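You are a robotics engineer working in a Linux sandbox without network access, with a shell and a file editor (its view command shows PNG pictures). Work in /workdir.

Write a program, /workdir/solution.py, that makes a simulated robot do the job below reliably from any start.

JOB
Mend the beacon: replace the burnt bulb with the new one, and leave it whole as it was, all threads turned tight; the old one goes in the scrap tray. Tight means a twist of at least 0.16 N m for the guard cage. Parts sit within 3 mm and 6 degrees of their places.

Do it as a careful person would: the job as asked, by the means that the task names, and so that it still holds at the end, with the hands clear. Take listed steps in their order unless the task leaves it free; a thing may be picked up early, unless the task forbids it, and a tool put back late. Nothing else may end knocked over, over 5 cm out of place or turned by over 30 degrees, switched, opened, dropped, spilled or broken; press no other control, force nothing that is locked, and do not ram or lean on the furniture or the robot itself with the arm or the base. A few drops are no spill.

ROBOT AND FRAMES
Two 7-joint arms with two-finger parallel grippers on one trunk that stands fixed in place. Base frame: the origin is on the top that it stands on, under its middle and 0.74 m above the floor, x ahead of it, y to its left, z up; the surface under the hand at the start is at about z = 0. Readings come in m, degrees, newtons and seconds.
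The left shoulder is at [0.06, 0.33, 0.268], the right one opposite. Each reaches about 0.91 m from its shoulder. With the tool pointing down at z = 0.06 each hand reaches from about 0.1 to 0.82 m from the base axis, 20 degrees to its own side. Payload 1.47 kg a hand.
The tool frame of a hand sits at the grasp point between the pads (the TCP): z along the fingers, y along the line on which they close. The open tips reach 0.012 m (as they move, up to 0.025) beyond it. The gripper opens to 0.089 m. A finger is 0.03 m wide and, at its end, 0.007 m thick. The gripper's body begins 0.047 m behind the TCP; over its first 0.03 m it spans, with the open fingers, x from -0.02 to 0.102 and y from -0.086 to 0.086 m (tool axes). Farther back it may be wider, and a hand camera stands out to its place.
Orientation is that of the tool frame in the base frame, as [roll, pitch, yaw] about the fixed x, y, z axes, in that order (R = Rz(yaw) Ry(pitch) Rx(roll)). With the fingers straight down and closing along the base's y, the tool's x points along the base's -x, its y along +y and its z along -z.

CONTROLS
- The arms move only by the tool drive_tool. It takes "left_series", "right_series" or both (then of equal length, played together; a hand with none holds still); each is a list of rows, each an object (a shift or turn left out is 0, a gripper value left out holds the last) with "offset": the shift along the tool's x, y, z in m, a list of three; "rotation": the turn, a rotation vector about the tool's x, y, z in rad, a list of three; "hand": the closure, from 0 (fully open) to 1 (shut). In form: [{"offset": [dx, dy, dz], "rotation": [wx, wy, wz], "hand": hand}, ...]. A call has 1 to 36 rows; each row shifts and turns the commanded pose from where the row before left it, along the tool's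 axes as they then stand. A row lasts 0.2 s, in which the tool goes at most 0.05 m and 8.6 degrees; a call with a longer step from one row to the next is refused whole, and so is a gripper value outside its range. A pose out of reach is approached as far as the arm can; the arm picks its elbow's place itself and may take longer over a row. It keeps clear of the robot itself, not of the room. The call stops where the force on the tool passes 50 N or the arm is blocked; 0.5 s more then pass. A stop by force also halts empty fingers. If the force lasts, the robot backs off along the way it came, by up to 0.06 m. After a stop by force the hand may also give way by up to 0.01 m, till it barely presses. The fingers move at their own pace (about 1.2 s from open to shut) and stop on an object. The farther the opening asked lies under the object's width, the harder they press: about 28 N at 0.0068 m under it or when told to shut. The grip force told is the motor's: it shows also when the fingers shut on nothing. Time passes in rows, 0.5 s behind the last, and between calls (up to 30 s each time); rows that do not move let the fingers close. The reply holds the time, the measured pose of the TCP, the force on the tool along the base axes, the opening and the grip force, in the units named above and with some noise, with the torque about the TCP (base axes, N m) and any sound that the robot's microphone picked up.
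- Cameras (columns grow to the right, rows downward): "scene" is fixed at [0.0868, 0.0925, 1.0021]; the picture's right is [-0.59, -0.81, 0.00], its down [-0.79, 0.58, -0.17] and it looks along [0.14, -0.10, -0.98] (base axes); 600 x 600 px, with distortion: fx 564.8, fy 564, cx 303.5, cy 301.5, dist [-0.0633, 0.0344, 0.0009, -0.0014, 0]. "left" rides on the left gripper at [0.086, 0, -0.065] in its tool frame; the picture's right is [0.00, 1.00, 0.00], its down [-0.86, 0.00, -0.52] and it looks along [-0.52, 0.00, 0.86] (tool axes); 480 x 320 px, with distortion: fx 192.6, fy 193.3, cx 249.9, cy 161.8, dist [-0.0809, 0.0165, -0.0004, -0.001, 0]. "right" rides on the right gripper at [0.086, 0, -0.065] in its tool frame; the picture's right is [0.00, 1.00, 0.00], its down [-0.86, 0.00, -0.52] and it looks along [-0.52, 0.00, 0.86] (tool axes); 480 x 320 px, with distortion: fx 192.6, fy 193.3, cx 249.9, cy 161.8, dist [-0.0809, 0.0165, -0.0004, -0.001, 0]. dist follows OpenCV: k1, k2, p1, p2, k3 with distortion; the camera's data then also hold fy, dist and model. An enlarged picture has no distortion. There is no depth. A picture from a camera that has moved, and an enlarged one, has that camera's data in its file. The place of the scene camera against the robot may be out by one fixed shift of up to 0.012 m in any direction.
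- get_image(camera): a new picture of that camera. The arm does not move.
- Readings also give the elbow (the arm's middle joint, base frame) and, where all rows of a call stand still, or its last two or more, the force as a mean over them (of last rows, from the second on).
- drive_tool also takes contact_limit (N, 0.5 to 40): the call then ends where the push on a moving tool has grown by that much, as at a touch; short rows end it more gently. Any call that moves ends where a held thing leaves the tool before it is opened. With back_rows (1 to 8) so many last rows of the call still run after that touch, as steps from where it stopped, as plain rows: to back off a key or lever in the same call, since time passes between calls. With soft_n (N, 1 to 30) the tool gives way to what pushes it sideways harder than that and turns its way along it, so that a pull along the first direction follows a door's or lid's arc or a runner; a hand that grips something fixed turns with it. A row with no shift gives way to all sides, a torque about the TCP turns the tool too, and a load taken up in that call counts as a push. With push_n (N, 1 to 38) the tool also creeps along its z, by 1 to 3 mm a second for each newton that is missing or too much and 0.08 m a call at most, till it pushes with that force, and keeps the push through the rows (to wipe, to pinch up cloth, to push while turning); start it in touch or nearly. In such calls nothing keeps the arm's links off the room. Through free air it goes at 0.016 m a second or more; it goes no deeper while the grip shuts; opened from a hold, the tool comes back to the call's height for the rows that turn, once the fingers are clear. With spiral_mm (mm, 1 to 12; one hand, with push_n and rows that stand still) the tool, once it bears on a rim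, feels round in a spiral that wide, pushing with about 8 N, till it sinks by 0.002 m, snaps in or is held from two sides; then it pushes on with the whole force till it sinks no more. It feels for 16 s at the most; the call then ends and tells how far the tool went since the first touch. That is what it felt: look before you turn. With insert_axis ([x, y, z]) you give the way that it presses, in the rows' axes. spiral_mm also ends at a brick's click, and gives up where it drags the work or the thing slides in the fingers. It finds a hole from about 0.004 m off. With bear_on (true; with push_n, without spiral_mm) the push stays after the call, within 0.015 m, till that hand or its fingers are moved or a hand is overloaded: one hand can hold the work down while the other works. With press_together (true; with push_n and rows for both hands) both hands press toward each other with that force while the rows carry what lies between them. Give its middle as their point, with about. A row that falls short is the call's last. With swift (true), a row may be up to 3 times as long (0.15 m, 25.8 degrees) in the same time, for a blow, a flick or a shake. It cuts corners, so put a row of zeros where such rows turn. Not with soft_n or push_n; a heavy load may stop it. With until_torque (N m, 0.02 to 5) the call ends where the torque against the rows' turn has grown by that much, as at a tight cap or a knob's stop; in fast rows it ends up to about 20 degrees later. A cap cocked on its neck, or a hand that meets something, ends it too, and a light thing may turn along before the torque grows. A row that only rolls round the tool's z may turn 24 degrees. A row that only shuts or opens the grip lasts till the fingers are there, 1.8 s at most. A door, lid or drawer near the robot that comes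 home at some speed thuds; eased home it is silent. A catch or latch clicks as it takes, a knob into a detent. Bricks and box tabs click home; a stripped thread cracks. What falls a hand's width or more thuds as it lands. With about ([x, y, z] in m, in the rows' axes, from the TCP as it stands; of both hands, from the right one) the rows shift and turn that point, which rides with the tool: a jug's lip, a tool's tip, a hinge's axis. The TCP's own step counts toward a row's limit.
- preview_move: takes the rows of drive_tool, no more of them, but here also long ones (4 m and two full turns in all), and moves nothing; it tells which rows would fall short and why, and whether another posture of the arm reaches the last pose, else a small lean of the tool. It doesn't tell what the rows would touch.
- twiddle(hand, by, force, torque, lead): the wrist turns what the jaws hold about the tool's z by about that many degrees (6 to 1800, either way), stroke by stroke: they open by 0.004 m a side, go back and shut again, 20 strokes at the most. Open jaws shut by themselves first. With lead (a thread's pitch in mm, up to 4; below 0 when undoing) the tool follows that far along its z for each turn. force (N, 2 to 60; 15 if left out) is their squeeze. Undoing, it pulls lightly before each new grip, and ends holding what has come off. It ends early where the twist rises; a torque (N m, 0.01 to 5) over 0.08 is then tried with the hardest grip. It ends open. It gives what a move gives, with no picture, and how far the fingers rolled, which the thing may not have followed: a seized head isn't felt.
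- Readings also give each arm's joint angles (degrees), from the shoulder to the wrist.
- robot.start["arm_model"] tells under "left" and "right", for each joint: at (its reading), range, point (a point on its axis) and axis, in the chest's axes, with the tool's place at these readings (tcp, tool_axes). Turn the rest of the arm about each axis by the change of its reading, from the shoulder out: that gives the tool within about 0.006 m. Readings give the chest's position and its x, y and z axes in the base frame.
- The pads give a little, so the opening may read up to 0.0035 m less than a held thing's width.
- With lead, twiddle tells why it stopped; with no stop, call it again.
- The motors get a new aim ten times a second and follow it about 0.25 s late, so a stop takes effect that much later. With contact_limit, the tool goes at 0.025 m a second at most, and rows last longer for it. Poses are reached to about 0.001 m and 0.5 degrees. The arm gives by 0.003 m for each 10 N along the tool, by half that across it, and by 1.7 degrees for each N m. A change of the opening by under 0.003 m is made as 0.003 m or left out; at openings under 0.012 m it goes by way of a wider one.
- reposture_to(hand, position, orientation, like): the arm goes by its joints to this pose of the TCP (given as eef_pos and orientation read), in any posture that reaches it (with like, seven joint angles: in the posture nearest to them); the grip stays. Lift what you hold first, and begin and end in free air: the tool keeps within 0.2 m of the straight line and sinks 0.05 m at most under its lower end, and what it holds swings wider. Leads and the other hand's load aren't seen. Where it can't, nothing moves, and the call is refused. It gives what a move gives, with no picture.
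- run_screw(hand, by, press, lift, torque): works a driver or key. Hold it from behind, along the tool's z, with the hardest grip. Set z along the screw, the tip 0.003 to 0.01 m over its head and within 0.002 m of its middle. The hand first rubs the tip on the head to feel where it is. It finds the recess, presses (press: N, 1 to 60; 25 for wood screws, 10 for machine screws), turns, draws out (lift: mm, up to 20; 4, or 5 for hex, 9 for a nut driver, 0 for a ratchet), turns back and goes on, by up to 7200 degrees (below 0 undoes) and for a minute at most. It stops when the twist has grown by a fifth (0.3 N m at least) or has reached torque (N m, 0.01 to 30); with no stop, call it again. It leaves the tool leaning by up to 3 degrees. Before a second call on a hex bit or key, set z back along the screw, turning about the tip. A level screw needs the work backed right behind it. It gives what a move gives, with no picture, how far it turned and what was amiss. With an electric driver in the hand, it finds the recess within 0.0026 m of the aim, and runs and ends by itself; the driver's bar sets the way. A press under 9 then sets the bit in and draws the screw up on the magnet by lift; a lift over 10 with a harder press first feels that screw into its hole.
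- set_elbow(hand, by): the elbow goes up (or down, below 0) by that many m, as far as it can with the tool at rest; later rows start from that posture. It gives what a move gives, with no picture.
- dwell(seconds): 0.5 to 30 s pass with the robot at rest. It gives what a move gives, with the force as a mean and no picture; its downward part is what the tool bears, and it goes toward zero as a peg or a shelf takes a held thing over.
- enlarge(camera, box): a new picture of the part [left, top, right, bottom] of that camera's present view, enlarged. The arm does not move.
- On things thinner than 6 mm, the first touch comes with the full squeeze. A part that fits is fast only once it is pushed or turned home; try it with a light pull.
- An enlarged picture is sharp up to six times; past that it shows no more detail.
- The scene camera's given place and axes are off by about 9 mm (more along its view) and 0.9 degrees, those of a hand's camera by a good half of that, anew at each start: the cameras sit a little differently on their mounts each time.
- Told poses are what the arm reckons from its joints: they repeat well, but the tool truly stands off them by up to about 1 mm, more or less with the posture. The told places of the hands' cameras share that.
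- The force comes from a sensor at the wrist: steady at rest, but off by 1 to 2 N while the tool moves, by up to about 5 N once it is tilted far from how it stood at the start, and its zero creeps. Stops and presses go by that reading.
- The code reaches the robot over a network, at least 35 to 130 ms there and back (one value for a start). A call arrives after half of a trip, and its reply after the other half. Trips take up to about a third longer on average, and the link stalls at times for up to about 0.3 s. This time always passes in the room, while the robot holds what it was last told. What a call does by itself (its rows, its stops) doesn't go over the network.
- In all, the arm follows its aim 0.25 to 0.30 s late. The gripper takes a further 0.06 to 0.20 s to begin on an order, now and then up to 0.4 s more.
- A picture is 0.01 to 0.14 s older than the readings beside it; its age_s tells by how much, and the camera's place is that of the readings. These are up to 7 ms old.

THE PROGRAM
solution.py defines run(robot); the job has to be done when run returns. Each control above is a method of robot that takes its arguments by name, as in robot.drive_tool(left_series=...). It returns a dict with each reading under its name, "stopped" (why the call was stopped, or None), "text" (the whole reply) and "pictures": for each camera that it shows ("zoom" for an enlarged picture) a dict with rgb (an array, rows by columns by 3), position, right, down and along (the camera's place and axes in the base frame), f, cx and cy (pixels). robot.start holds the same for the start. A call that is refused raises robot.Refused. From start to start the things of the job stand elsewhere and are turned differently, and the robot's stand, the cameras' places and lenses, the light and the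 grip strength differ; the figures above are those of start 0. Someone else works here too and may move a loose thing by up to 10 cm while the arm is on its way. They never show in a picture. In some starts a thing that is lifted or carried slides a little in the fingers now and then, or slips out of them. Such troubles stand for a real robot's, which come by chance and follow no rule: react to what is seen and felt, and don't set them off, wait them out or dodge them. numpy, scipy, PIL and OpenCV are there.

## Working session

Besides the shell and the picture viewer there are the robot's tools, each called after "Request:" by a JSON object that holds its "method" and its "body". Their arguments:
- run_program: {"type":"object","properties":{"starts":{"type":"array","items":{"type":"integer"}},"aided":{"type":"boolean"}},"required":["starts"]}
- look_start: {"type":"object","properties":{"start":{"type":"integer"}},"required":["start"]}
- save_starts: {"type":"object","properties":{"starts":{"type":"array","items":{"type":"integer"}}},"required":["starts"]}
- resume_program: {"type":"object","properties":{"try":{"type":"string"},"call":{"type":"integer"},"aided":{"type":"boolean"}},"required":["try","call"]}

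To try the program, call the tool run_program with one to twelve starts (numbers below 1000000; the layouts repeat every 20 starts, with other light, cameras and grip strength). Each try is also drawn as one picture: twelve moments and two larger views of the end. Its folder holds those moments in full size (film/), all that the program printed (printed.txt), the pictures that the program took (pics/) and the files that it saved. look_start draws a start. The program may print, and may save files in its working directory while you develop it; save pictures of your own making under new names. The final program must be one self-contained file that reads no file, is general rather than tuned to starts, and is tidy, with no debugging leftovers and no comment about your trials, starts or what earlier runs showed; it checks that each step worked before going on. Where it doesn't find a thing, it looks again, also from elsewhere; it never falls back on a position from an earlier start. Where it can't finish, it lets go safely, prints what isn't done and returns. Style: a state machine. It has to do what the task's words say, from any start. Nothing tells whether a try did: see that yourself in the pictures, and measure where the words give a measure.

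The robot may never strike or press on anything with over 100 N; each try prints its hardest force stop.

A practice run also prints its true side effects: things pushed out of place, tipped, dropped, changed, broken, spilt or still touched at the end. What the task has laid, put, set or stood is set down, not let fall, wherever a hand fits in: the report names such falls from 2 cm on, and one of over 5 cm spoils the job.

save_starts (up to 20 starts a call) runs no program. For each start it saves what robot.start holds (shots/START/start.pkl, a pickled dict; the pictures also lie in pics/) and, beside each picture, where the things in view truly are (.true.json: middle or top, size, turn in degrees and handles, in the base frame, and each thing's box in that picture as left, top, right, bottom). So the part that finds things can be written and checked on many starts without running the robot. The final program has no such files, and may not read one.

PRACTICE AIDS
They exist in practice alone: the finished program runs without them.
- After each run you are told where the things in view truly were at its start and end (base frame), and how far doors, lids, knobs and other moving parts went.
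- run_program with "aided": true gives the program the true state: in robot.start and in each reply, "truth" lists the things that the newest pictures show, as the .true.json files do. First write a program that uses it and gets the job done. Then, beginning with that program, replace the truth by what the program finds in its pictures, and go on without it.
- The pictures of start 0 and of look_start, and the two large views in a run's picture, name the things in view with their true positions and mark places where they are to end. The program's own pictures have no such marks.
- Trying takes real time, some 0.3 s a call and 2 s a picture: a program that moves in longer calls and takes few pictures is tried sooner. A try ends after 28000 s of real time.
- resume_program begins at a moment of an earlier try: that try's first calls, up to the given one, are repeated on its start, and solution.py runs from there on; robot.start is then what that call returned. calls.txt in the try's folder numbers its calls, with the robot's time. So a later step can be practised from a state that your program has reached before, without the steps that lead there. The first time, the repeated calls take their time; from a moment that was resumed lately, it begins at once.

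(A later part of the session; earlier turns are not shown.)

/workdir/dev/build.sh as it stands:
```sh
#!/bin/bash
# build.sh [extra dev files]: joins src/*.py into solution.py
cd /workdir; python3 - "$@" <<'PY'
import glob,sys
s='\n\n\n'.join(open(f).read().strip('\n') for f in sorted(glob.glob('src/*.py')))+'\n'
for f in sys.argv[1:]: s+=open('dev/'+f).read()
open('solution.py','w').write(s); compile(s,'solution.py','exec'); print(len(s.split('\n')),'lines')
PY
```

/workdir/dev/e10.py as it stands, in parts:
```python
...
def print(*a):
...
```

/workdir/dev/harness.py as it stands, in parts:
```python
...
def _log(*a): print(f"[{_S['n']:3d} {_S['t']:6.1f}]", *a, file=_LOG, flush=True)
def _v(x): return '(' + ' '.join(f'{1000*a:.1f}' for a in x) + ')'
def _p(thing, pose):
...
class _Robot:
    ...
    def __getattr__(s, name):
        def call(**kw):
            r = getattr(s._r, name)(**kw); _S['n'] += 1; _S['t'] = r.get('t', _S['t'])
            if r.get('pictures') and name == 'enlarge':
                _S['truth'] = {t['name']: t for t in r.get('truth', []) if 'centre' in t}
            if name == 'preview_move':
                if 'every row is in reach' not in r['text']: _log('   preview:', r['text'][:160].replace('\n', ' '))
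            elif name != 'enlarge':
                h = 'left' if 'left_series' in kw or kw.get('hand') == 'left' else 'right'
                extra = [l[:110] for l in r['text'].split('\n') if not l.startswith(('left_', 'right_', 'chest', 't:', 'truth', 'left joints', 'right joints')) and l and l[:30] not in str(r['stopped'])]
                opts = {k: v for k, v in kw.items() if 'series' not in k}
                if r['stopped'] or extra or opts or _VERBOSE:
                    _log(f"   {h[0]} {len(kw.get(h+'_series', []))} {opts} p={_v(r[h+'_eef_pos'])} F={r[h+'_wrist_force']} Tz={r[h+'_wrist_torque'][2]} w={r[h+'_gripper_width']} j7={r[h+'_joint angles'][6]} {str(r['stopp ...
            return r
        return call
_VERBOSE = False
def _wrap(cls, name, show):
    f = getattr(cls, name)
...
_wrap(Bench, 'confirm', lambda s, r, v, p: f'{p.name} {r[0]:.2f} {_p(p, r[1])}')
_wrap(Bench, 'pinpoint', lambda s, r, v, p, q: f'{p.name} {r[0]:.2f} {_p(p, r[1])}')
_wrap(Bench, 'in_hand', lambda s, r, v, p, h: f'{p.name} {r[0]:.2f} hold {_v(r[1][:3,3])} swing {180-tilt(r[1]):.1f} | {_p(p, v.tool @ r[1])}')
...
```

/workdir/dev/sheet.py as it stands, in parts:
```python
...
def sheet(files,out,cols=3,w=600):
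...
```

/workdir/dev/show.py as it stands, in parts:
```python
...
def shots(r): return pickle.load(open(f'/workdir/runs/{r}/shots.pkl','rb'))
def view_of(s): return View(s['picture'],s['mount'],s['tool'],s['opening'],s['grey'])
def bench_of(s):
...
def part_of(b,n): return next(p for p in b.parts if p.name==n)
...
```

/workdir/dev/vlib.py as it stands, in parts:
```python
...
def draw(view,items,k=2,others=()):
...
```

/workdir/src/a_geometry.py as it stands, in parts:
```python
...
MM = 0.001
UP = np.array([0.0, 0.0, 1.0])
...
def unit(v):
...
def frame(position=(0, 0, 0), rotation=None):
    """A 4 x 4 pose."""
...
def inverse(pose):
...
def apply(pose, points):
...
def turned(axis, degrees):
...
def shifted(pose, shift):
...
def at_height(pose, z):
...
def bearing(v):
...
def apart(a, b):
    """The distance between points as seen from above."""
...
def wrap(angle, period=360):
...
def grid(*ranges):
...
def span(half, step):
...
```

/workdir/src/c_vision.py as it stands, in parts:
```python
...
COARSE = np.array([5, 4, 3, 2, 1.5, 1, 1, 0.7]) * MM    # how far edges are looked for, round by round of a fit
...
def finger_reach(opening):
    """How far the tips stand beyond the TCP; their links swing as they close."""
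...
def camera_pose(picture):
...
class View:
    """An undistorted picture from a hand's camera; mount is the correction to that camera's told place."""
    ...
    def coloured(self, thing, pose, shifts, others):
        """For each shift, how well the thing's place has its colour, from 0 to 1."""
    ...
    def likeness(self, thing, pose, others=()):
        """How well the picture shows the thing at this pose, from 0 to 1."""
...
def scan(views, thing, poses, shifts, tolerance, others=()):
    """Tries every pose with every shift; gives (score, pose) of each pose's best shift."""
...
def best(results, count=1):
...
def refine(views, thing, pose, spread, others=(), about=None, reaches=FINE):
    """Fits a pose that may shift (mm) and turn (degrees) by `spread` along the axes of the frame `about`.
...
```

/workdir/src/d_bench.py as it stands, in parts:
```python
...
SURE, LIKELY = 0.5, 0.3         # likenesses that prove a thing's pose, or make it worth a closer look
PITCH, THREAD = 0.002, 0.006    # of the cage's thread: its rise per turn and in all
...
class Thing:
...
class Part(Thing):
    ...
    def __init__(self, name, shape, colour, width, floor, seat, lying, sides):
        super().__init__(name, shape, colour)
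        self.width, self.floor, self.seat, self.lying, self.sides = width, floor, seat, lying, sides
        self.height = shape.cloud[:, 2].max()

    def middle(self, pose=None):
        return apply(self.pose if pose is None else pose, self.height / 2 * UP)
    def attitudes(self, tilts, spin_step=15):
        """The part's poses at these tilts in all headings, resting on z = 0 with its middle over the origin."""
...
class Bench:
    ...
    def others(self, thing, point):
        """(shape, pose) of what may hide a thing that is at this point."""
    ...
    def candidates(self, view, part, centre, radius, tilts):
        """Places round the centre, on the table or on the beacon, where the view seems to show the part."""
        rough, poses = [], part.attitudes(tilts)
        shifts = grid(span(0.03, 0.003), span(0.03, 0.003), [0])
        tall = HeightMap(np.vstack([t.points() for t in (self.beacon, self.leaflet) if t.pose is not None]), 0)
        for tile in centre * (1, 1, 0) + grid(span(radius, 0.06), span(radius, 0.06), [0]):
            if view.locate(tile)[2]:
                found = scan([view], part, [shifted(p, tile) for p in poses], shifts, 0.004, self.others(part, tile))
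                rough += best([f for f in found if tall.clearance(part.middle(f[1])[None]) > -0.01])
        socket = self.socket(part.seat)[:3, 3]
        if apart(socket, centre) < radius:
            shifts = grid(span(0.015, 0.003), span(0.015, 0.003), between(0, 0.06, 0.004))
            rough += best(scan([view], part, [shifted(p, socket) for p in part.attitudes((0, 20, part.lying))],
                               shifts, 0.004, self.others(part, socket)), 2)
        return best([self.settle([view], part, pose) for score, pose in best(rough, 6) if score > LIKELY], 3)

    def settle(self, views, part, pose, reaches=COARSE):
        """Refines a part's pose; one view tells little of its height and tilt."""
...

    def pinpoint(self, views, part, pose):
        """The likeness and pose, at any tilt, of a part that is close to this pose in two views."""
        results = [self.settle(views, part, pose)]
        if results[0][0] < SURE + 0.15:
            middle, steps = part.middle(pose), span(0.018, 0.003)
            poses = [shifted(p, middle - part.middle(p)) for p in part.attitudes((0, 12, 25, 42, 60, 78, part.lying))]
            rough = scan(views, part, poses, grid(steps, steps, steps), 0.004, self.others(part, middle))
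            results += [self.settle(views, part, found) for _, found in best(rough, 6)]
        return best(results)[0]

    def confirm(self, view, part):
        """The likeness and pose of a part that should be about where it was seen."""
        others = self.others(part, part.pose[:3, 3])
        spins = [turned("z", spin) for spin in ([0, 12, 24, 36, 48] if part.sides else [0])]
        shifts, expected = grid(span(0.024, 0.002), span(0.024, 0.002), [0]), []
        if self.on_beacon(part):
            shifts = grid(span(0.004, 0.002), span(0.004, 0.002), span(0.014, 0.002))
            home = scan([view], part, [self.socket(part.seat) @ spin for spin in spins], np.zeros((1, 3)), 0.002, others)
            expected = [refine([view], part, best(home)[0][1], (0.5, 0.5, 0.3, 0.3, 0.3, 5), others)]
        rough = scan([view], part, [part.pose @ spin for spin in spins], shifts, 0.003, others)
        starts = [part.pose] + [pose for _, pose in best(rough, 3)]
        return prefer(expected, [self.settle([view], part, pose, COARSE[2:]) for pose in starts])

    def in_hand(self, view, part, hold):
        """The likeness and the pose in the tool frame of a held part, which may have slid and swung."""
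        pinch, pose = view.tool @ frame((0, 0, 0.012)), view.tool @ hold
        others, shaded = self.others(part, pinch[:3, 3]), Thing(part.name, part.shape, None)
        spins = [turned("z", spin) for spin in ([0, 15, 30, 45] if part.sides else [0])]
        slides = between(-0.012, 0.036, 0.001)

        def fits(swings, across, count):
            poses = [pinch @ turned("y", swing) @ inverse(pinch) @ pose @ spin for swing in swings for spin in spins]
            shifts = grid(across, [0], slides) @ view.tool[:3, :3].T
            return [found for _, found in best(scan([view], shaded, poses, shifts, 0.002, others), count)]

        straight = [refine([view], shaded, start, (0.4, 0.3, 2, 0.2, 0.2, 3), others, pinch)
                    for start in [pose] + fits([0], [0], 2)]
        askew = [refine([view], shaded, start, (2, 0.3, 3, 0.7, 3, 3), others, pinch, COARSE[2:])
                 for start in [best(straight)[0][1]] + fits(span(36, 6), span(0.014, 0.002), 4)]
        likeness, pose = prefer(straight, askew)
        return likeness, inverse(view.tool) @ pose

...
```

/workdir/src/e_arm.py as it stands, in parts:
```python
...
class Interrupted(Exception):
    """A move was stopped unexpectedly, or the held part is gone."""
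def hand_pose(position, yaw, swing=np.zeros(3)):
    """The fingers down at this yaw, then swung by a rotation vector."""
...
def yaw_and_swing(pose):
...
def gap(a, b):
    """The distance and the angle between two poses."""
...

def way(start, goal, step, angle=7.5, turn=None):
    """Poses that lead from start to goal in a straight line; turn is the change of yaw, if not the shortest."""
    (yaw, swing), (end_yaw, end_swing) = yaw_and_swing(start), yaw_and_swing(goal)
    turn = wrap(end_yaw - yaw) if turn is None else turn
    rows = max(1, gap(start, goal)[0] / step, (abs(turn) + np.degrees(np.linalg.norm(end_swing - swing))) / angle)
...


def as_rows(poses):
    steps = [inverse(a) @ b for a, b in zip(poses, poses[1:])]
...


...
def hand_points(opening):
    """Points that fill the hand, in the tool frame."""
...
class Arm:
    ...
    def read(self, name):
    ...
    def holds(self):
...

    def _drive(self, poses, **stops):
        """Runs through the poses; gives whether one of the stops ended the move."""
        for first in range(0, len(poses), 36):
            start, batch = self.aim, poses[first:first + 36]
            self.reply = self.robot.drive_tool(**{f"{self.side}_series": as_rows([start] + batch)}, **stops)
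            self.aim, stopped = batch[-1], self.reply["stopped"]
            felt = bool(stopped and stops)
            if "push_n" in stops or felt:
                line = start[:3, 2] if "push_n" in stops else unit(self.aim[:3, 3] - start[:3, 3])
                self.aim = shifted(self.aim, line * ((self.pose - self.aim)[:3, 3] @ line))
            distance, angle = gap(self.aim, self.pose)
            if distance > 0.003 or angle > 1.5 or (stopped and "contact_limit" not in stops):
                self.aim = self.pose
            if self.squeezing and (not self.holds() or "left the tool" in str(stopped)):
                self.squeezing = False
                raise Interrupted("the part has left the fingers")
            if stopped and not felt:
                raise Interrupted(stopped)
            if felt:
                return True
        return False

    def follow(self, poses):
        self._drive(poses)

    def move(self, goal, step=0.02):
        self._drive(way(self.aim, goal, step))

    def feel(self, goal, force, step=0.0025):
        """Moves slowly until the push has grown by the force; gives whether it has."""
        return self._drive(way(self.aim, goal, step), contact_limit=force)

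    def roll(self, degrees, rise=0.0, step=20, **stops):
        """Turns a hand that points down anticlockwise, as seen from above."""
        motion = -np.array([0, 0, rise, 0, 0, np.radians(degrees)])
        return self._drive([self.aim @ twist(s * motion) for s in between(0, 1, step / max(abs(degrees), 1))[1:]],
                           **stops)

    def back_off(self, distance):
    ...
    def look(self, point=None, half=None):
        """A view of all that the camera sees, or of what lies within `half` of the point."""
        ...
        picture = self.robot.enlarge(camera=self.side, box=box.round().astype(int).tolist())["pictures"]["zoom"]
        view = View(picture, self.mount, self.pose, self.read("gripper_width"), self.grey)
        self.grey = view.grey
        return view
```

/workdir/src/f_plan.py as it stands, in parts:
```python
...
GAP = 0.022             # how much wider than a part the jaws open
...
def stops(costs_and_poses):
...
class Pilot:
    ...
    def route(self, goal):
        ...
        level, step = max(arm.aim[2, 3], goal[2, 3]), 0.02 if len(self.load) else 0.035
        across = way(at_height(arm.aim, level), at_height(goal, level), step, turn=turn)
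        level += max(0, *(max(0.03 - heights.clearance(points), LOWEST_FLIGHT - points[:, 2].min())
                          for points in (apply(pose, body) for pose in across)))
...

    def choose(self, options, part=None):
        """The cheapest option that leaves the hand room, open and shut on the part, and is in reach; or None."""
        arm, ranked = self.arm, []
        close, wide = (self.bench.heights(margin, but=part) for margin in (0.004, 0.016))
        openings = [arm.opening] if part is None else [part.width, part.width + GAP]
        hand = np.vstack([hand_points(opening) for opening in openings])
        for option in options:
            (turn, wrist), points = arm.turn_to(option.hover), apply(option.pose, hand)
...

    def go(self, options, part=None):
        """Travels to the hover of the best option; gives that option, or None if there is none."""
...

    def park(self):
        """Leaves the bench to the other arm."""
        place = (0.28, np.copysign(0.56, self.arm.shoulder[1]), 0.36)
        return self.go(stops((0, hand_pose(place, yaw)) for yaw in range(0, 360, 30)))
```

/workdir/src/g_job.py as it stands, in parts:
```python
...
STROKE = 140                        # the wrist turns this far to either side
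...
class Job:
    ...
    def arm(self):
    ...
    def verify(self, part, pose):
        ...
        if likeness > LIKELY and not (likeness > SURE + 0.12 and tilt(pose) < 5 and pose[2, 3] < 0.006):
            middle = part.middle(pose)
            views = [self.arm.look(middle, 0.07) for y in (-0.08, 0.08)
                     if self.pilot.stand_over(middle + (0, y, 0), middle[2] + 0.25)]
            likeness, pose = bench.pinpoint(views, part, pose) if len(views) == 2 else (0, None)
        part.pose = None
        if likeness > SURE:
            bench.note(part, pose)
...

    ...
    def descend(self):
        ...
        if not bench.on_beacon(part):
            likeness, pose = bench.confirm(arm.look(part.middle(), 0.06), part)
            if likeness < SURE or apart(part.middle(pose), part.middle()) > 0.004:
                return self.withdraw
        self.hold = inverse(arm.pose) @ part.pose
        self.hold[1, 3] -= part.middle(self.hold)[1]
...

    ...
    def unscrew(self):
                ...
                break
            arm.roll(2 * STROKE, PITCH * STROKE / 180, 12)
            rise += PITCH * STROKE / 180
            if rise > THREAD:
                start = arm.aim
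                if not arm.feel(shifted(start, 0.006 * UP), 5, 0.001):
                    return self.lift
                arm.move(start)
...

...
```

```bash
cd /workdir/dev && python3 show.py 017_start3 31 32 38 50; grep -v preview ../runs/017_start2/log.txt | sed -n 5,40p | cut -c1-170
```

```text
[ 17   24.2] TAKE_STOCK   left
[ 20   28.4]   find_flat #5 5.8s leaflet 1.00 (522.6 141.1 -0.0) tilt 0.0 yaw -99 ERR (1.6 -1.9) true tilt 0 yaw -100.0
[ 23   36.4]   find_flat #6 4.2s leaflet 0.81 (521.2 134.5 -0.0) tilt 0.0 yaw -100 ERR (0.2 -8.5) true tilt 0 yaw -100.0
[ 27   50.0]   find_flat #7 0.7s scrap tray 0.75 (302.9 -130.1 0.0) tilt 0.0 yaw 90 ERR (2.9 -0.1) true tilt 0 yaw -90.0
[ 30   53.5]   find_flat #8 0.8s scrap tray 0.93 (301.5 -130.1 0.0) tilt 0.0 yaw 91 ERR (1.5 -0.1) true tilt 0 yaw -90.0
[ 30   53.5] SEARCH new bulb  left
[ 33   57.2]   candidates #9 2.9s new bulb [0] 0.60 (175.9 162.2 29.2) tilt 0.2 yaw 48 ERR (0.9 -0.8 0.2) true tilt 0 yaw 152.0 | 0.44 (294.4 99.5 85.9) tilt 96.8 yaw -17
[ 34   57.2]   confirm #10 0.6s new bulb 0.56 (176.3 162.9 29.2) tilt 0.1 yaw 32 ERR (1.3 -0.1 0.2) true tilt 0 yaw 152.0
[ 40   66.9]   pinpoint #12 23.7s new bulb 0.44 (175.8 163.7 28.0) tilt 0.4 yaw 29 ERR (0.8 0.7 -1.0) true tilt 0 yaw 152.0
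[ 41   66.9]   confirm #13 0.5s new bulb 0.00 (291.0 100.3 87.0) tilt 0.0 yaw -90 ERR (116.0 -62.7 58.0) true tilt 0 yaw 152.0
[ 42   66.9]   confirm #14 0.2s new bulb 0.22 (112.2 346.5 28.7) tilt 2.1 yaw 73 ERR (-62.8 183.5 -0.3) true tilt 0 yaw 152.0
[ 42   66.9]   candidates #14 23.2s new bulb [97] 0.54 (443.0 290.6 15.8) tilt 97.3 yaw -179 ERR (268.0 127.6 -13.2) true tilt 0 yaw 152.0 | 0.49 (114.6 340.1 15.8) tilt 
[ 43   66.9]   confirm #15 0.2s new bulb 0.30 (462.2 280.0 15.8) tilt 97.3 yaw 170 ERR (287.2 117.0 -13.2) true tilt 0 yaw 152.0
[ 44   66.9]   confirm #16 0.3s new bulb 0.27 (111.9 351.8 15.8) tilt 96.9 yaw -137 ERR (-63.1 188.8 -13.2) true tilt 0 yaw 152.0
[ 45   66.9]   confirm #17 0.3s new bulb 0.36 (444.5 258.9 15.8) tilt 96.9 yaw 169 ERR (269.5 95.9 -13.2) true tilt 0 yaw 152.0
[ 51  122.7]   pinpoint #19 21.6s new bulb 0.27 (457.2 277.2 -0.7) tilt 11.7 yaw -69 ERR (282.2 114.2 -29.7) true tilt 0 yaw 152.0
[ 54  148.7]   candidates #20 4.6s new bulb [0] 0.48 (178.1 161.1 29.3) tilt 1.1 yaw 27 ERR (3.1 -1.9 0.3) true tilt 0 yaw 152.0 | 0.46 (178.6 161.6 29.4) tilt 1.6 yaw 75
[ 55  148.7]   confirm #21 1.0s new bulb 0.64 (177.8 161.5 29.5) tilt 0.4 yaw 32 ERR (2.8 -1.5 0.5) true tilt 0 yaw 152.0
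[ 55  148.7] APPROACH guard cage TABLE left
[ 59  159.2]   confirm #22 1.2s guard cage 0.67 (291.0 100.3 106.0) tilt 0.1 yaw -90 ERR (1.0 0.3 0.0) true tilt 0 yaw -90.0
[ 62  163.4]   confirm #23 0.9s guard cage 0.67 (291.1 100.2 106.0) tilt 0.1 yaw -90 ERR (1.1 0.2 0.0) true tilt 0 yaw -90.0
[ 64  165.5] DESCEND guard cage TABLE left
[ 65  169.1]    l 15 {'contact_limit': 5} p=(290.4 100.6 163.7) F=[0.4, 0.1, -0.3] Tz=-0.01 w=0.054 j7=-91.0  
[ 65  169.1] UNSCREW guard cage TABLE left
[ 81  215.8]    l 7 {'contact_limit': 5} p=(290.0 100.6 179.7) F=[0.4, 0.2, -1.8] Tz=0.0 w=0.0316 j7=140.2  
[ 81  215.8] LIFT guard cage TABLE left
[ 82  217.7]    l 15 {'contact_limit': 12} p=(290.6 101.3 215.9) F=[0.6, 0.2, -0.2] Tz=-0.01 w=0.0235 j7=140.5 stopped in row 8 (left hand): the held thing left  
[ 82  217.7] UPSET guard cage TABLE left the part has left the fingers
[ 82  217.7] RECOVER guard cage TABLE left
[ 84  220.7] SEARCH guard cage TABLE left
[ 87  222.9]   candidates #24 4.3s guard cage [0] 0.32 (280.9 90.9 150.7) tilt 22.7 yaw -151 ERR (-9.1 -9.1 38.7) true tilt 0 yaw -45.0 | 0.25 (277.9 107.2 130.3) tilt 17
[ 88  222.9]   confirm #25 1.2s guard cage 0.48 (291.6 100.1 106.2) tilt 0.1 yaw -45 ERR (1.6 0.1 -5.8) true tilt 0 yaw -45.0
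[ 94  234.0]   pinpoint #27 28.1s guard cage 0.43 (291.4 100.1 111.9) tilt 0.6 yaw -46 ERR (1.4 0.1 -0.1) true tilt 0 yaw -45.0
[ 95  234.0]   confirm #28 0.8s guard cage 0.35 (290.9 100.9 106.0) tilt 0.2 yaw -41 ERR (0.9 0.9 -6.0) true tilt 0 yaw -45.0
[101  267.9]   pinpoint #30 26.6s guard cage 0.48 (291.2 100.3 111.9) tilt 0.3 yaw -45 ERR (1.2 0.3 -0.1) true tilt 0 yaw -45.0
[101  267.9]   candidates #30 20.6s guard cage [96] 0.32 (280.9 90.9 150.7) tilt 22.7 yaw -151 ERR (-9.1 -9.1 38.7) true tilt 0 yaw -45.0 | 0.25 (277.9 107.2 130.3) tilt 
```

View /workdir/my/z.png

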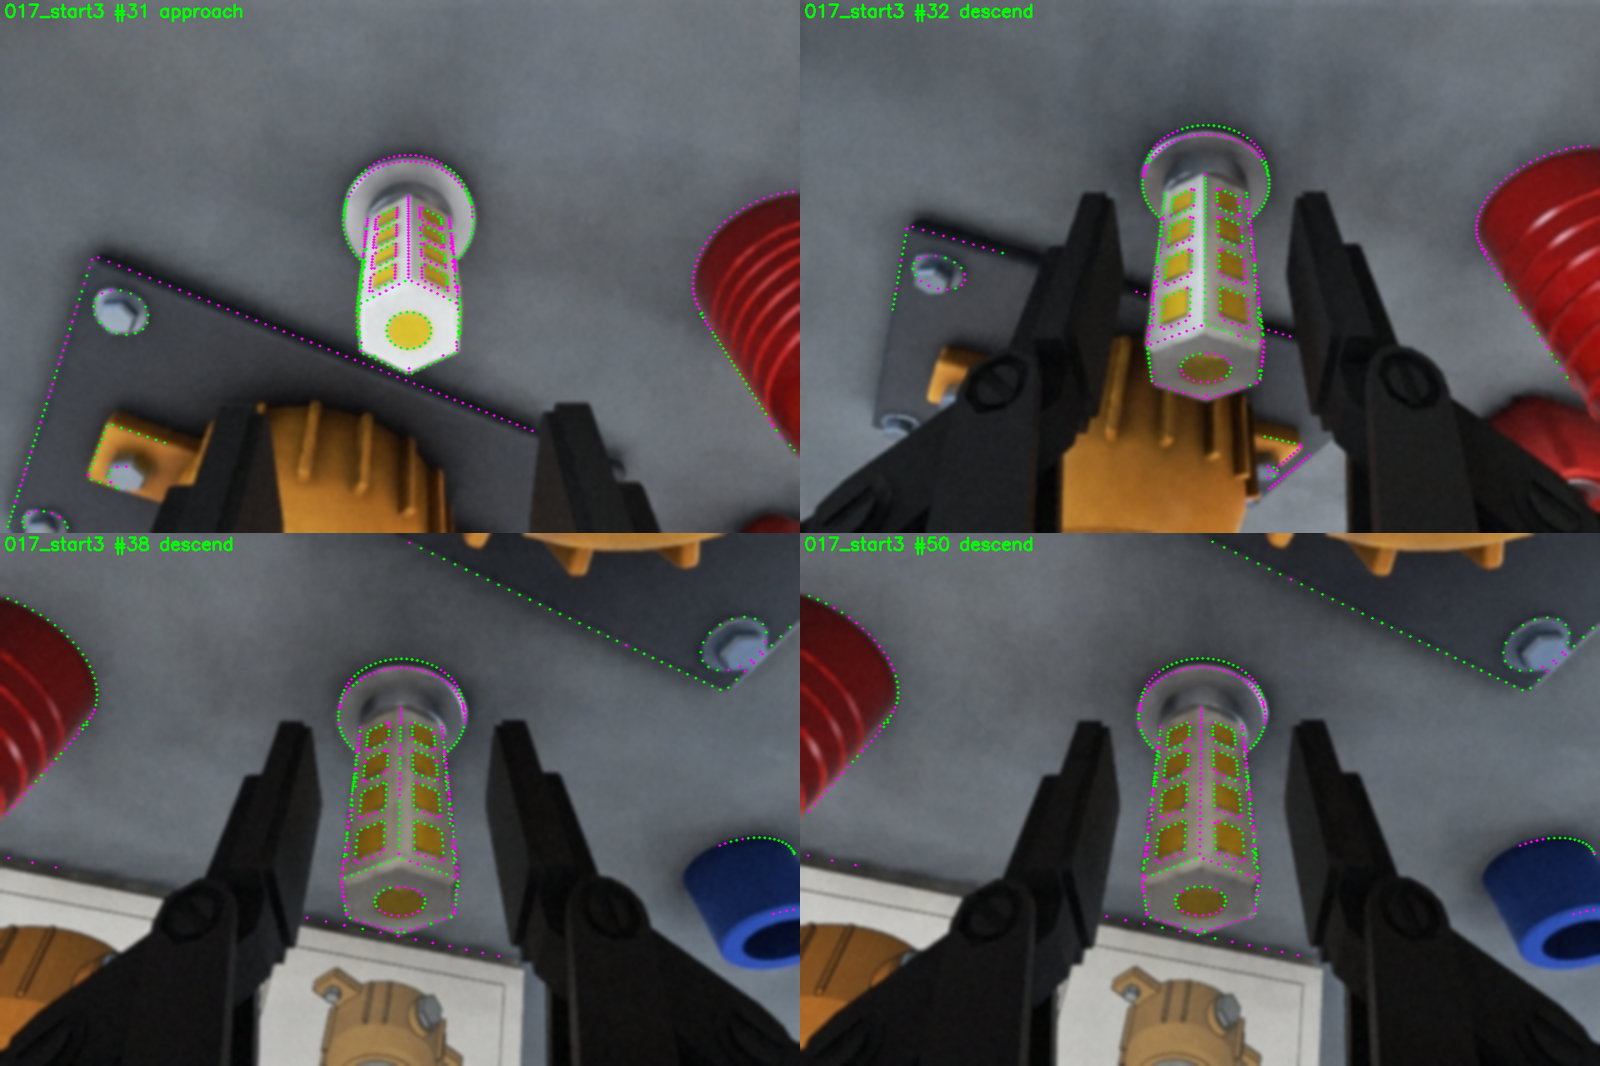

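```bash
cd /workdir/dev && cat > t12.py <<'EOF'
from show import *
S=shots('017_start2'); ims=[]
for ks,n in (((11,12),'new bulb'),((26,27),'guard cage'),((29,30),'guard cage')):
    b=bench_of(S[ks[0]]); p=part_of(b,n); V=[view_of(S[k]) for k in ks]
    t=S[ks[0]]['truth']['bulb' if n=='new bulb' else n]; P=frame([*t['centre'][:2],t['centre'][2]-p.height/2])@turned('z',t['yaw'])
    q,P=b.settle(V,p,P); o=b.others(p,P[:3,3])
    print(q,[(round(v.likeness(p,P,o),2),v.coloured(p,P,np.zeros((1,3)),o),round(b.settle([v],p,P)[0],2),v.faintest) for v in V])
    ims+=[draw(v,[(p.shape,P)],others=o) for v in V]
sheet(ims,'/workdir/my/z.png',2,750)
EOF
python3 t12.py;  grep -v preview ../runs/017_start2/log.txt | sed -n 41,60p | cut -c1-170
```

```text
0.42964352720450283 [(np.float64(0.42), array([1.]), np.float64(0.6), 2.0), (np.float64(0.44), array([1.]), np.float64(0.56), 2.0)]
0.4422705564784053 [(np.float64(0.43), array([1.]), np.float64(0.63), np.float32(2.0911503)), (np.float64(0.45), array([1.]), np.float64(0.63), np.float32(2.4182909))]
0.4749843505477308 [(np.float64(0.51), array([1.]), np.float64(0.63), np.float32(2.1272001)), (np.float64(0.44), array([1.]), np.float64(0.58), np.float32(2.3608215))]
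[102  267.9]   confirm #31 1.4s guard cage 0.37 (290.8 100.8 106.0) tilt 0.2 yaw -42 ERR (0.8 0.8 -6.0) true tilt 0 yaw -45.0
[108  304.4]   pinpoint #33 30.3s guard cage 0.53 (291.4 100.2 112.7) tilt 0.4 yaw 15 ERR (1.4 0.2 0.7) true tilt 0 yaw -45.0
[108  304.4] APPROACH guard cage TABLE left
[111  336.6]   confirm #34 1.0s guard cage 0.66 (291.1 100.2 112.6) tilt 0.3 yaw 15 ERR (1.1 0.2 0.6) true tilt 0 yaw -45.0
[113  338.8] DESCEND guard cage TABLE left
[114  342.6]    l 16 {'contact_limit': 5} p=(291.7 101.1 169.0) F=[0.6, 0.1, -0.2] Tz=-0.01 w=0.0543 j7=108.9  
[114  342.6] UNSCREW guard cage TABLE left
[118  354.5]    l 7 {'contact_limit': 5} p=(290.7 99.8 171.4) F=[-3.0, -1.6, -0.1] Tz=-0.1 w=0.0319 j7=136.2 stopped in row 4 (left hand): the force on the too 
[124  368.5]    l 7 {'contact_limit': 5} p=(291.3 100.4 173.9) F=[-0.5, -0.9, -0.2] Tz=-0.01 w=0.0319 j7=139.7 stopped in row 4 (left hand): the force on the too 
[130  383.7]    l 7 {'contact_limit': 5} p=(291.5 100.8 181.3) F=[0.8, -0.1, -1.9] Tz=-0.01 w=0.0316 j7=140.2  
[130  383.7] LIFT guard cage TABLE left
[131  387.4]    l 15 {'contact_limit': 12} p=(290.9 101.1 252.5) F=[0.5, -0.2, -1.9] Tz=-0.02 w=0.0316 j7=142.1  
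[132  387.4]   in_hand #35 2.2s guard cage 0.43 hold (-0.9 0.6 110.1) swing 0.2 | (291.8 101.2 190.4) tilt 0.1 yaw 65 ERR (1.8 0.2 -0.6) true tilt 0 yaw -122.0
[132  387.4] CARRY guard cage TABLE left
[134  393.9] AIM_OFF guard cage TABLE left
[135  393.9]   in_hand #36 1.0s guard cage 0.49 hold (-0.5 0.5 110.6) swing 0.2 | (339.2 301.3 157.8) tilt 0.4 yaw 75 ERR (1.2 0.3 -1.2) true tilt 1 yaw -112.0
[135  393.9] LOWER guard cage TABLE left
[137  403.7]    l 36 {'contact_limit': 3} p=(339.4 300.6 133.7) F=[0.5, -0.2, -1.6] Tz=-0.01 w=0.0316 j7=124.2  
[138  406.8]    l 12 {'contact_limit': 3} p=(339.9 300.5 109.3) F=[0.6, -0.7, -1.9] Tz=-0.02 w=0.0316 j7=123.9 stopped in row 12 (left hand): the force on the to 
[138  406.8] RELEASE guard cage TABLE left
```

View /workdir/my/z.png

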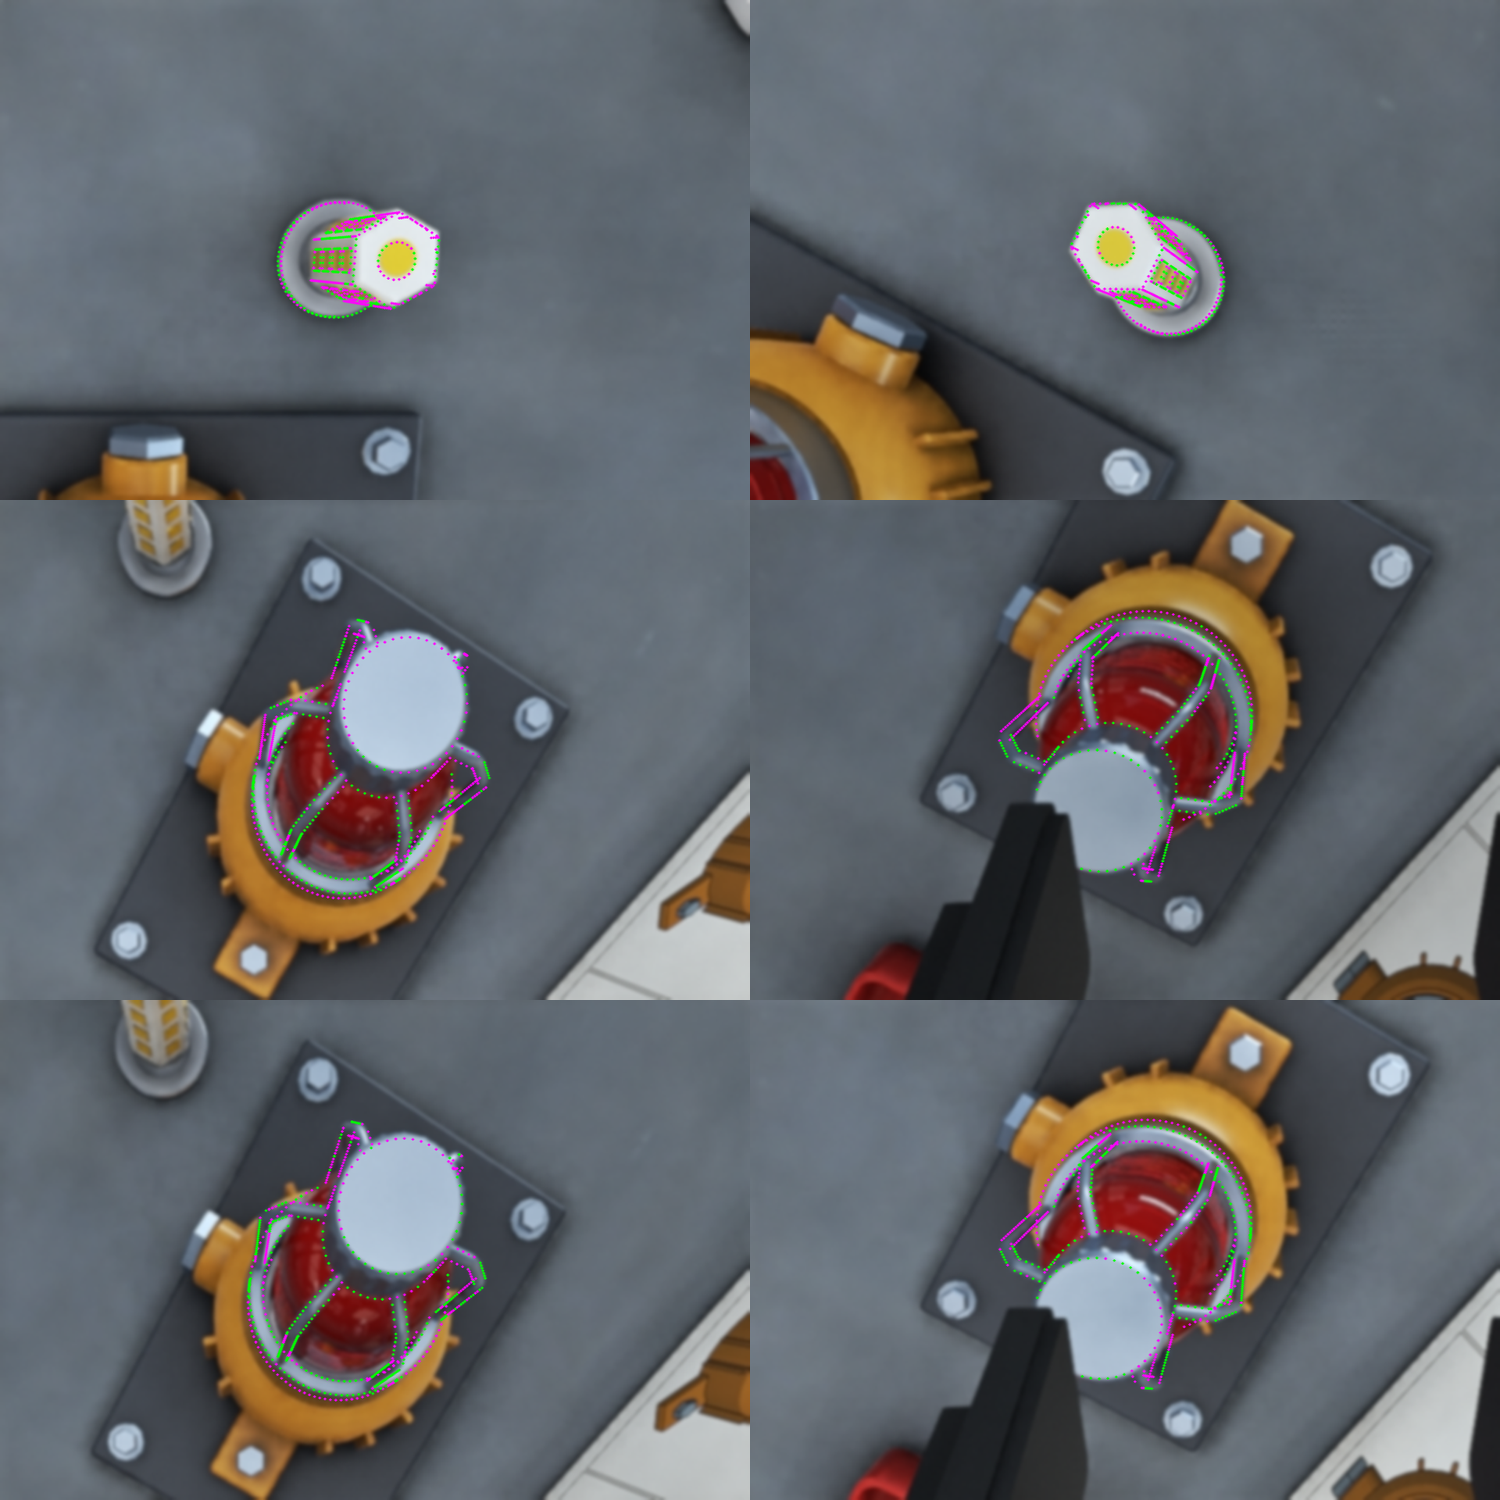

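```bash
cd /workdir/dev && cat > t13.py <<'EOF'
from show import *
for r in ('017_start2','017_start3'):
    S=shots(r)[:40]; C=[inverse(s['tool'])@camera_pose(s['picture']) for s in S]; m=np.median([c[:3,3] for c in C],axis=0)
    print(m,[ (k,s['state'][:5],round(float(np.linalg.norm(c[:3,3]-m))*1000,1)) for k,(s,c) in enumerate(zip(S,C)) if np.linalg.norm(c[:3,3]-m)>0.00025]); print(S[0]['picture'].keys())
EOF
python3 t13.py; grep -n "preview: right" ../runs/017_start0/log.txt | head -3
```

```text
[ 0.09  0.   -0.06] [(0, 'surve', 0.3), (1, 'calib', 0.6), (2, 'calib', 0.6), (3, 'calib', 1.0), (4, 'calib', 0.7), (5, 'take_', 0.6), (6, 'take_', 0.7), (7, 'take_', 0.3), (9, 'searc', 0.4), (10, 'searc', 0.4), (11, 'searc', 0.7), (13, 'searc', 0.4), (14, 'searc', 0.4), (15, 'searc', 0.4), (16, 'searc', 0.4), (17, 'searc', 0.4), (18, 'searc', 0.7), (19, 'searc', 0.6), (20, 'searc', 0.5), (21, 'searc', 0.7), (22, 'appro', 0.4), (23, 'appro', 0.7), (24, 'searc', 0.3), (25, 'searc', 0.4), (26, 'searc', 0.7), (27, 'searc', 0.4), (28, 'searc', 0.3), (29, 'searc', 0.5), (30, 'searc', 0.6), (31, 'searc', 0.9), (32, 'searc', 0.6), (33, 'searc', 0.5), (34, 'appro', 0.6), (35, 'lift', 0.4), (36, 'aim_o', 0.3), (37, 'check', 0.5)]
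dict_keys(['position', 'right', 'down', 'along', 'f', 'cx', 'cy', 'age_s', 'rgb'])
[ 0.09 -0.   -0.06] [(0, 'surve', 0.7), (1, 'calib', 0.6), (2, 'calib', 1.0), (3, 'calib', 0.9), (4, 'calib', 0.3), (5, 'take_', 0.8), (6, 'take_', 0.9), (7, 'take_', 0.8), (8, 'take_', 0.4), (9, 'take_', 0.7), (10, 'searc', 0.3), (12, 'searc', 0.7), (13, 'searc', 0.5), (14, 'appro', 0.6), (16, 'aim_o', 0.6), (17, 'check', 0.3), (18, 'appro', 0.5), (19, 'lift', 0.7), (20, 'aim_o', 0.3), (21, 'check', 0.5), (22, 'appro', 0.4), (23, 'lift', 0.4), (24, 'aim_o', 0.5), (25, 'check', 0.4), (26, 'appro', 0.5), (27, 'lift', 0.4), (28, 'aim_o', 0.5), (29, 'aim_o', 0.6), (30, 'check', 0.6), (31, 'appro', 0.5), (32, 'desce', 0.4), (33, 'searc', 0.7), (34, 'searc', 0.7), (35, 'searc', 0.8), (36, 'searc', 0.7), (37, 'appro', 0.9), (38, 'desce', 0.8), (39, 'searc', 0.9)]
dict_keys(['position', 'right', 'down', 'along', 'f', 'cx', 'cy', 'age_s', 'rgb'])
35:[ 76  166.0]    preview: right hand would fall short: row 7, 8, 9, 10, 11, 12, 13, 14, 15, 16, 17, 18, 19 (row 7: the arm would meet the robot's body; short by 0.02 m and 11.0 degrees; 
36:[ 77  166.0]    preview: right hand would fall short: row 7, 8, 9, 10, 11, 12, 13, 14, 15, 16, 17, 18, 19, 20 (row 7: the arm would meet the robot's body; short by 0.007 m and 4.0 degre
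37:[ 78  166.0]    preview: right hand would fall short: row 8, 9, 10, 11, 12, 13, 14, 15, 16, 17, 18, 19, 20, 21 (row 8: the arm would meet the robot's body; short by 0.01 m and 5.0 degre
```

```bash
cd /workdir && cat > dev/ed.py <<'EOF'
def sub(p,a,b):
    p='/workdir/src/'+p if '/' not in p else p
    s=open(p).read(); assert s.count(a)==1,(p,s.count(a),a); open(p,'w').write(s.replace(a,b))
def between(p,a,b,new):
    """replace from the start of a up to the start of b"""
    p='/workdir/src/'+p if '/' not in p else p
    s=open(p).read(); i=s.index(a); j=s.index(b,i+1); open(p,'w').write(s[:i]+new+s[j:])
EOF
cd dev && python3 - <<'EOF'
from ed import *
between('e_arm.py','def way(','def as_rows','''def way(start, goal, step, turn=None):
    """Poses that lead from start to goal in a straight line; turn is the change of yaw, if not the shortest."""
    (yaw, swing), (end_yaw, end_swing) = yaw_and_swing(start), yaw_and_swing(goal)
    turn = wrap(end_yaw - yaw) if turn is None else turn
    rows = max(1, gap(start, goal)[0] / step, (abs(turn) + np.degrees(np.linalg.norm(end_swing - swing))) / 7.5)
    return [hand_pose(start[:3, 3] + s * (goal[:3, 3] - start[:3, 3]), yaw + s * turn, swing + s * (end_swing - swing))
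            for s in between(0, 1, 1 / rows)[1:]]


def arc(start, goal, step, turn, pivot):
    """Like way(), but level and swinging round the pivot."""
    ends = [(pose[:3, 3] - pivot) * (1, 1, 0) for pose in (start, goal)]
    (near, far), sweep = np.linalg.norm(ends, axis=1), wrap(bearing(ends[1]) - bearing(ends[0]))
    length = np.hypot(far - near, max(near, far) * np.radians(sweep))
    poses = way(start, goal, step * (gap(start, goal)[0] + MM) / (length + MM), turn)
    return [frame(start[:3, 3] - ends[0] + apply(turned("z", s * sweep), unit(ends[0])) * (near + s * (far - near)),
                  pose[:3, :3]) for s, pose in zip(np.linspace(0, 1, len(poses) + 1)[1:], poses)]


''')
between('e_arm.py','    def _drive(','    def feel(','''    def _drive(self, poses, **stops):
        """Runs through the poses; gives whether one of the stops ended the move."""
        for first in range(0, len(poses), 36):
            start, batch = self.aim, poses[first:first + 36]
            self.reply = self.robot.drive_tool(**{f"{self.side}_series": as_rows([start] + batch)}, **stops)
            self.aim, stopped = batch[-1], self.reply["stopped"]
            dropped = self.squeezing and (not self.holds() or "left the tool" in str(stopped))
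            felt = bool(stopped and stops and not dropped)
            if "push_n" in stops or felt:
                line = start[:3, 2] if "push_n" in stops else unit(self.aim[:3, 3] - start[:3, 3])
                self.aim = shifted(self.aim, line * ((self.pose - self.aim)[:3, 3] @ line))
            if (stopped and not (felt and "contact_limit" in stops)) or not self._arrives():
                self.aim = self.pose
            if dropped:
                self.squeezing = False
                raise Interrupted("the part has left the fingers")
            if stopped and not felt:
                raise Interrupted(stopped)
            if felt:
                return True
        return False

    def _arrives(self):
        """Gives a lagging arm time to catch up with its aim; gives whether it has."""
        for _ in range(4):
            if np.less(gap(self.aim, self.pose), (0.0017, 1)).all():
                break
            self.reply = self.robot.dwell(seconds=0.5)
        return np.less(gap(self.aim, self.pose), (0.004, 3)).all()

    def follow(self, poses):
        """Runs through the poses and comes to rest."""
        self._drive(poses + poses[-1:] * 2)

    def move(self, goal, step=0.02):
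        self.follow(way(self.aim, goal, step))

''')
sub('e_arm.py','''        view = View(picture, self.mount, self.pose, self.read("gripper_width"), self.grey)
''','''        tool = camera_pose(picture) @ inverse(self.camera)
        view = View(picture, self.mount, tool, self.read("gripper_width"), self.grey)
''')
sub('f_plan.py','''        across = way(at_height(arm.aim, level), at_height(goal, level), step, turn=turn)
''','''        across = arc(at_height(arm.aim, level), at_height(goal, level), step, turn, arm.shoulder)
''')
sub('f_plan.py','''        openings = [arm.opening] if part is None else [part.width, part.width + GAP]
        hand = np.vstack([hand_points(opening) for opening in openings])
''','''        hand = hand_points(arm.opening)
        if part is not None:
            hand = hand_points(part.width + GAP) + (finger_reach(part.width) - finger_reach(part.width + GAP)) * UP
''')
sub('f_plan.py','leaves the hand room, open and shut on the part, and is in reach','leaves the hand room, also to open round the part, and is in reach')
sub('f_plan.py','(0.28, np.copysign(0.56,','(0.42, np.copysign(0.58,')
sub('f_plan.py','''    def park(self):''','''    def two_views(self, point):
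        """Close views of a point from two sides, as far as they can be had."""
        views, yaws = [], np.arange(0, 360, 20)
        for _ in range(2):
            if self.go(stops((1000 * z, hand_pose(point + z * UP, yaw)) for z, yaw in grid([0.11, 0.17], yaws))):
                views.append(self.arm.look(point, 0.075))
                yaws = yaws[np.abs(wrap(yaws - yaw_and_swing(self.arm.aim)[0])) > 90]
        return views

    def park(self):''')
between('g_job.py','            middle = part.middle(pose)\n','        part.pose = None\n        if likeness > SURE','''            views = self.pilot.two_views(part.middle(pose))
            likeness, pose = bench.pinpoint(views, part, pose) if views else (0, None)
''')
sub('g_job.py','''            likeness, pose = bench.confirm(arm.look(part.middle(), 0.06), part)
            if likeness < SURE or apart(part.middle(pose), part.middle()) > 0.004:
                return self.withdraw
''','''            likeness, pose = bench.between_jaws(arm.look(part.middle(), 0.06), part)
            if likeness < LIKELY + 0.1 or apart(part.middle(pose), part.middle()) > 0.004:
                return self.withdraw
''')
sub('g_job.py','''            arm.roll(2 * STROKE, PITCH * STROKE / 180, 12)
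            rise += PITCH * STROKE / 180
            if rise > THREAD:
                start = arm.aim
                if not arm.feel(shifted(start, 0.006 * UP), 5, 0.001):
''','''            lead = np.clip(THREAD + 0.5 * MM - rise, 0, PITCH * STROKE / 180)
            arm.roll(2 * STROKE, lead, 12)
            rise += lead
            if rise > THREAD:
                start = arm.aim
                if not arm.feel(shifted(start, 0.006 * UP), 8, 0.001):
''')
between('d_bench.py','    def pinpoint(','    def confirm(','''    def pinpoint(self, views, part, pose):
        """The likeness and pose, at any tilt, of a part that is near this pose in views from different sides."""
        def judged(start):
            fit = self.settle(views, part, start)[1]
            return np.mean([refine([view], part, fit, (1, 1, 1, 0.3, 0.3, 1), others)[0] for view in views]), fit

        middle, others = part.middle(pose), self.others(part, pose[:3, 3])
        results = [judged(pose)]
        for tilts, rise in (([0], 0.045), ((12, 25, 42, 60, 78, part.lying), 0.018)):
            if best(results)[0][0] < SURE + 0.13:
                poses = [shifted(p, middle - part.middle(p)) for p in part.attitudes(tilts)]
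                shifts = grid(span(0.018, 0.003), span(0.018, 0.003), span(rise, 0.003))
                results += [judged(found) for _, found in best(scan(views, part, poses, shifts, 0.004, others), 5)]
        return best(results)[0]

''')
sub('d_bench.py','''    def in_hand(self''','''    def between_jaws(self, view, part):
        """The likeness and pose of a part that the open hand stands round."""
        return refine([view], part.shaded, part.pose, (3, 3, 0.7, 1.5, 1.5, 5), self.others(part, part.pose[:3, 3]),
                      frame(part.middle()), COARSE[2:])

    def in_hand(self''')
sub('d_bench.py','''self.others(part, pinch[:3, 3]), Thing(part.name, part.shape, None)''','''self.others(part, pinch[:3, 3]), part.shaded''')
sub('d_bench.py','''        self.height = shape.cloud[:, 2].max()
''','''        self.height = shape.cloud[:, 2].max()
        self.shaded = Thing(name, shape, None)      # in the hand's shadow its colour tells nothing
''')
sub('d_bench.py','''            rough += best(scan([view], part, [shifted(p, socket) for p in part.attitudes((0, 20, part.lying))],
                               shifts, 0.004, self.others(part, socket)), 2)
''','''            for poses in (part.attitudes([0]), part.attitudes([20, part.lying])):
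                rough += best(scan([view], part, [shifted(p, socket) for p in poses], shifts, 0.004,
                                   self.others(part, socket)))
''')
sub('/workdir/dev/harness.py',"elif name != 'enlarge':","elif name == 'dwell': _log('   dwell', _v(r['left_eef_pos']), _v(r['right_eef_pos']))\n            elif name != 'enlarge':")
sub('/workdir/dev/harness.py',"_wrap(Bench, 'pinpoint'","_wrap(Bench, 'between_jaws', lambda s, r, v, p: f'{p.name} {r[0]:.2f} {_p(p, r[1])}')\n_wrap(Bench, 'pinpoint'")
sub('/workdir/dev/harness.py',"_VERBOSE = False","_VERBOSE = False\nMAX_MOVES = 18")
sub('/workdir/dev/harness.py',"if r['stopped'] or extra or opts or _VERBOSE:","if r['stopped'] or extra or opts or _VERBOSE or _S.get('state') in ('unscrew', 'tighten'):")
EOF
cd ..; dev/build.sh harness.py
```

```text
1620 lines
```

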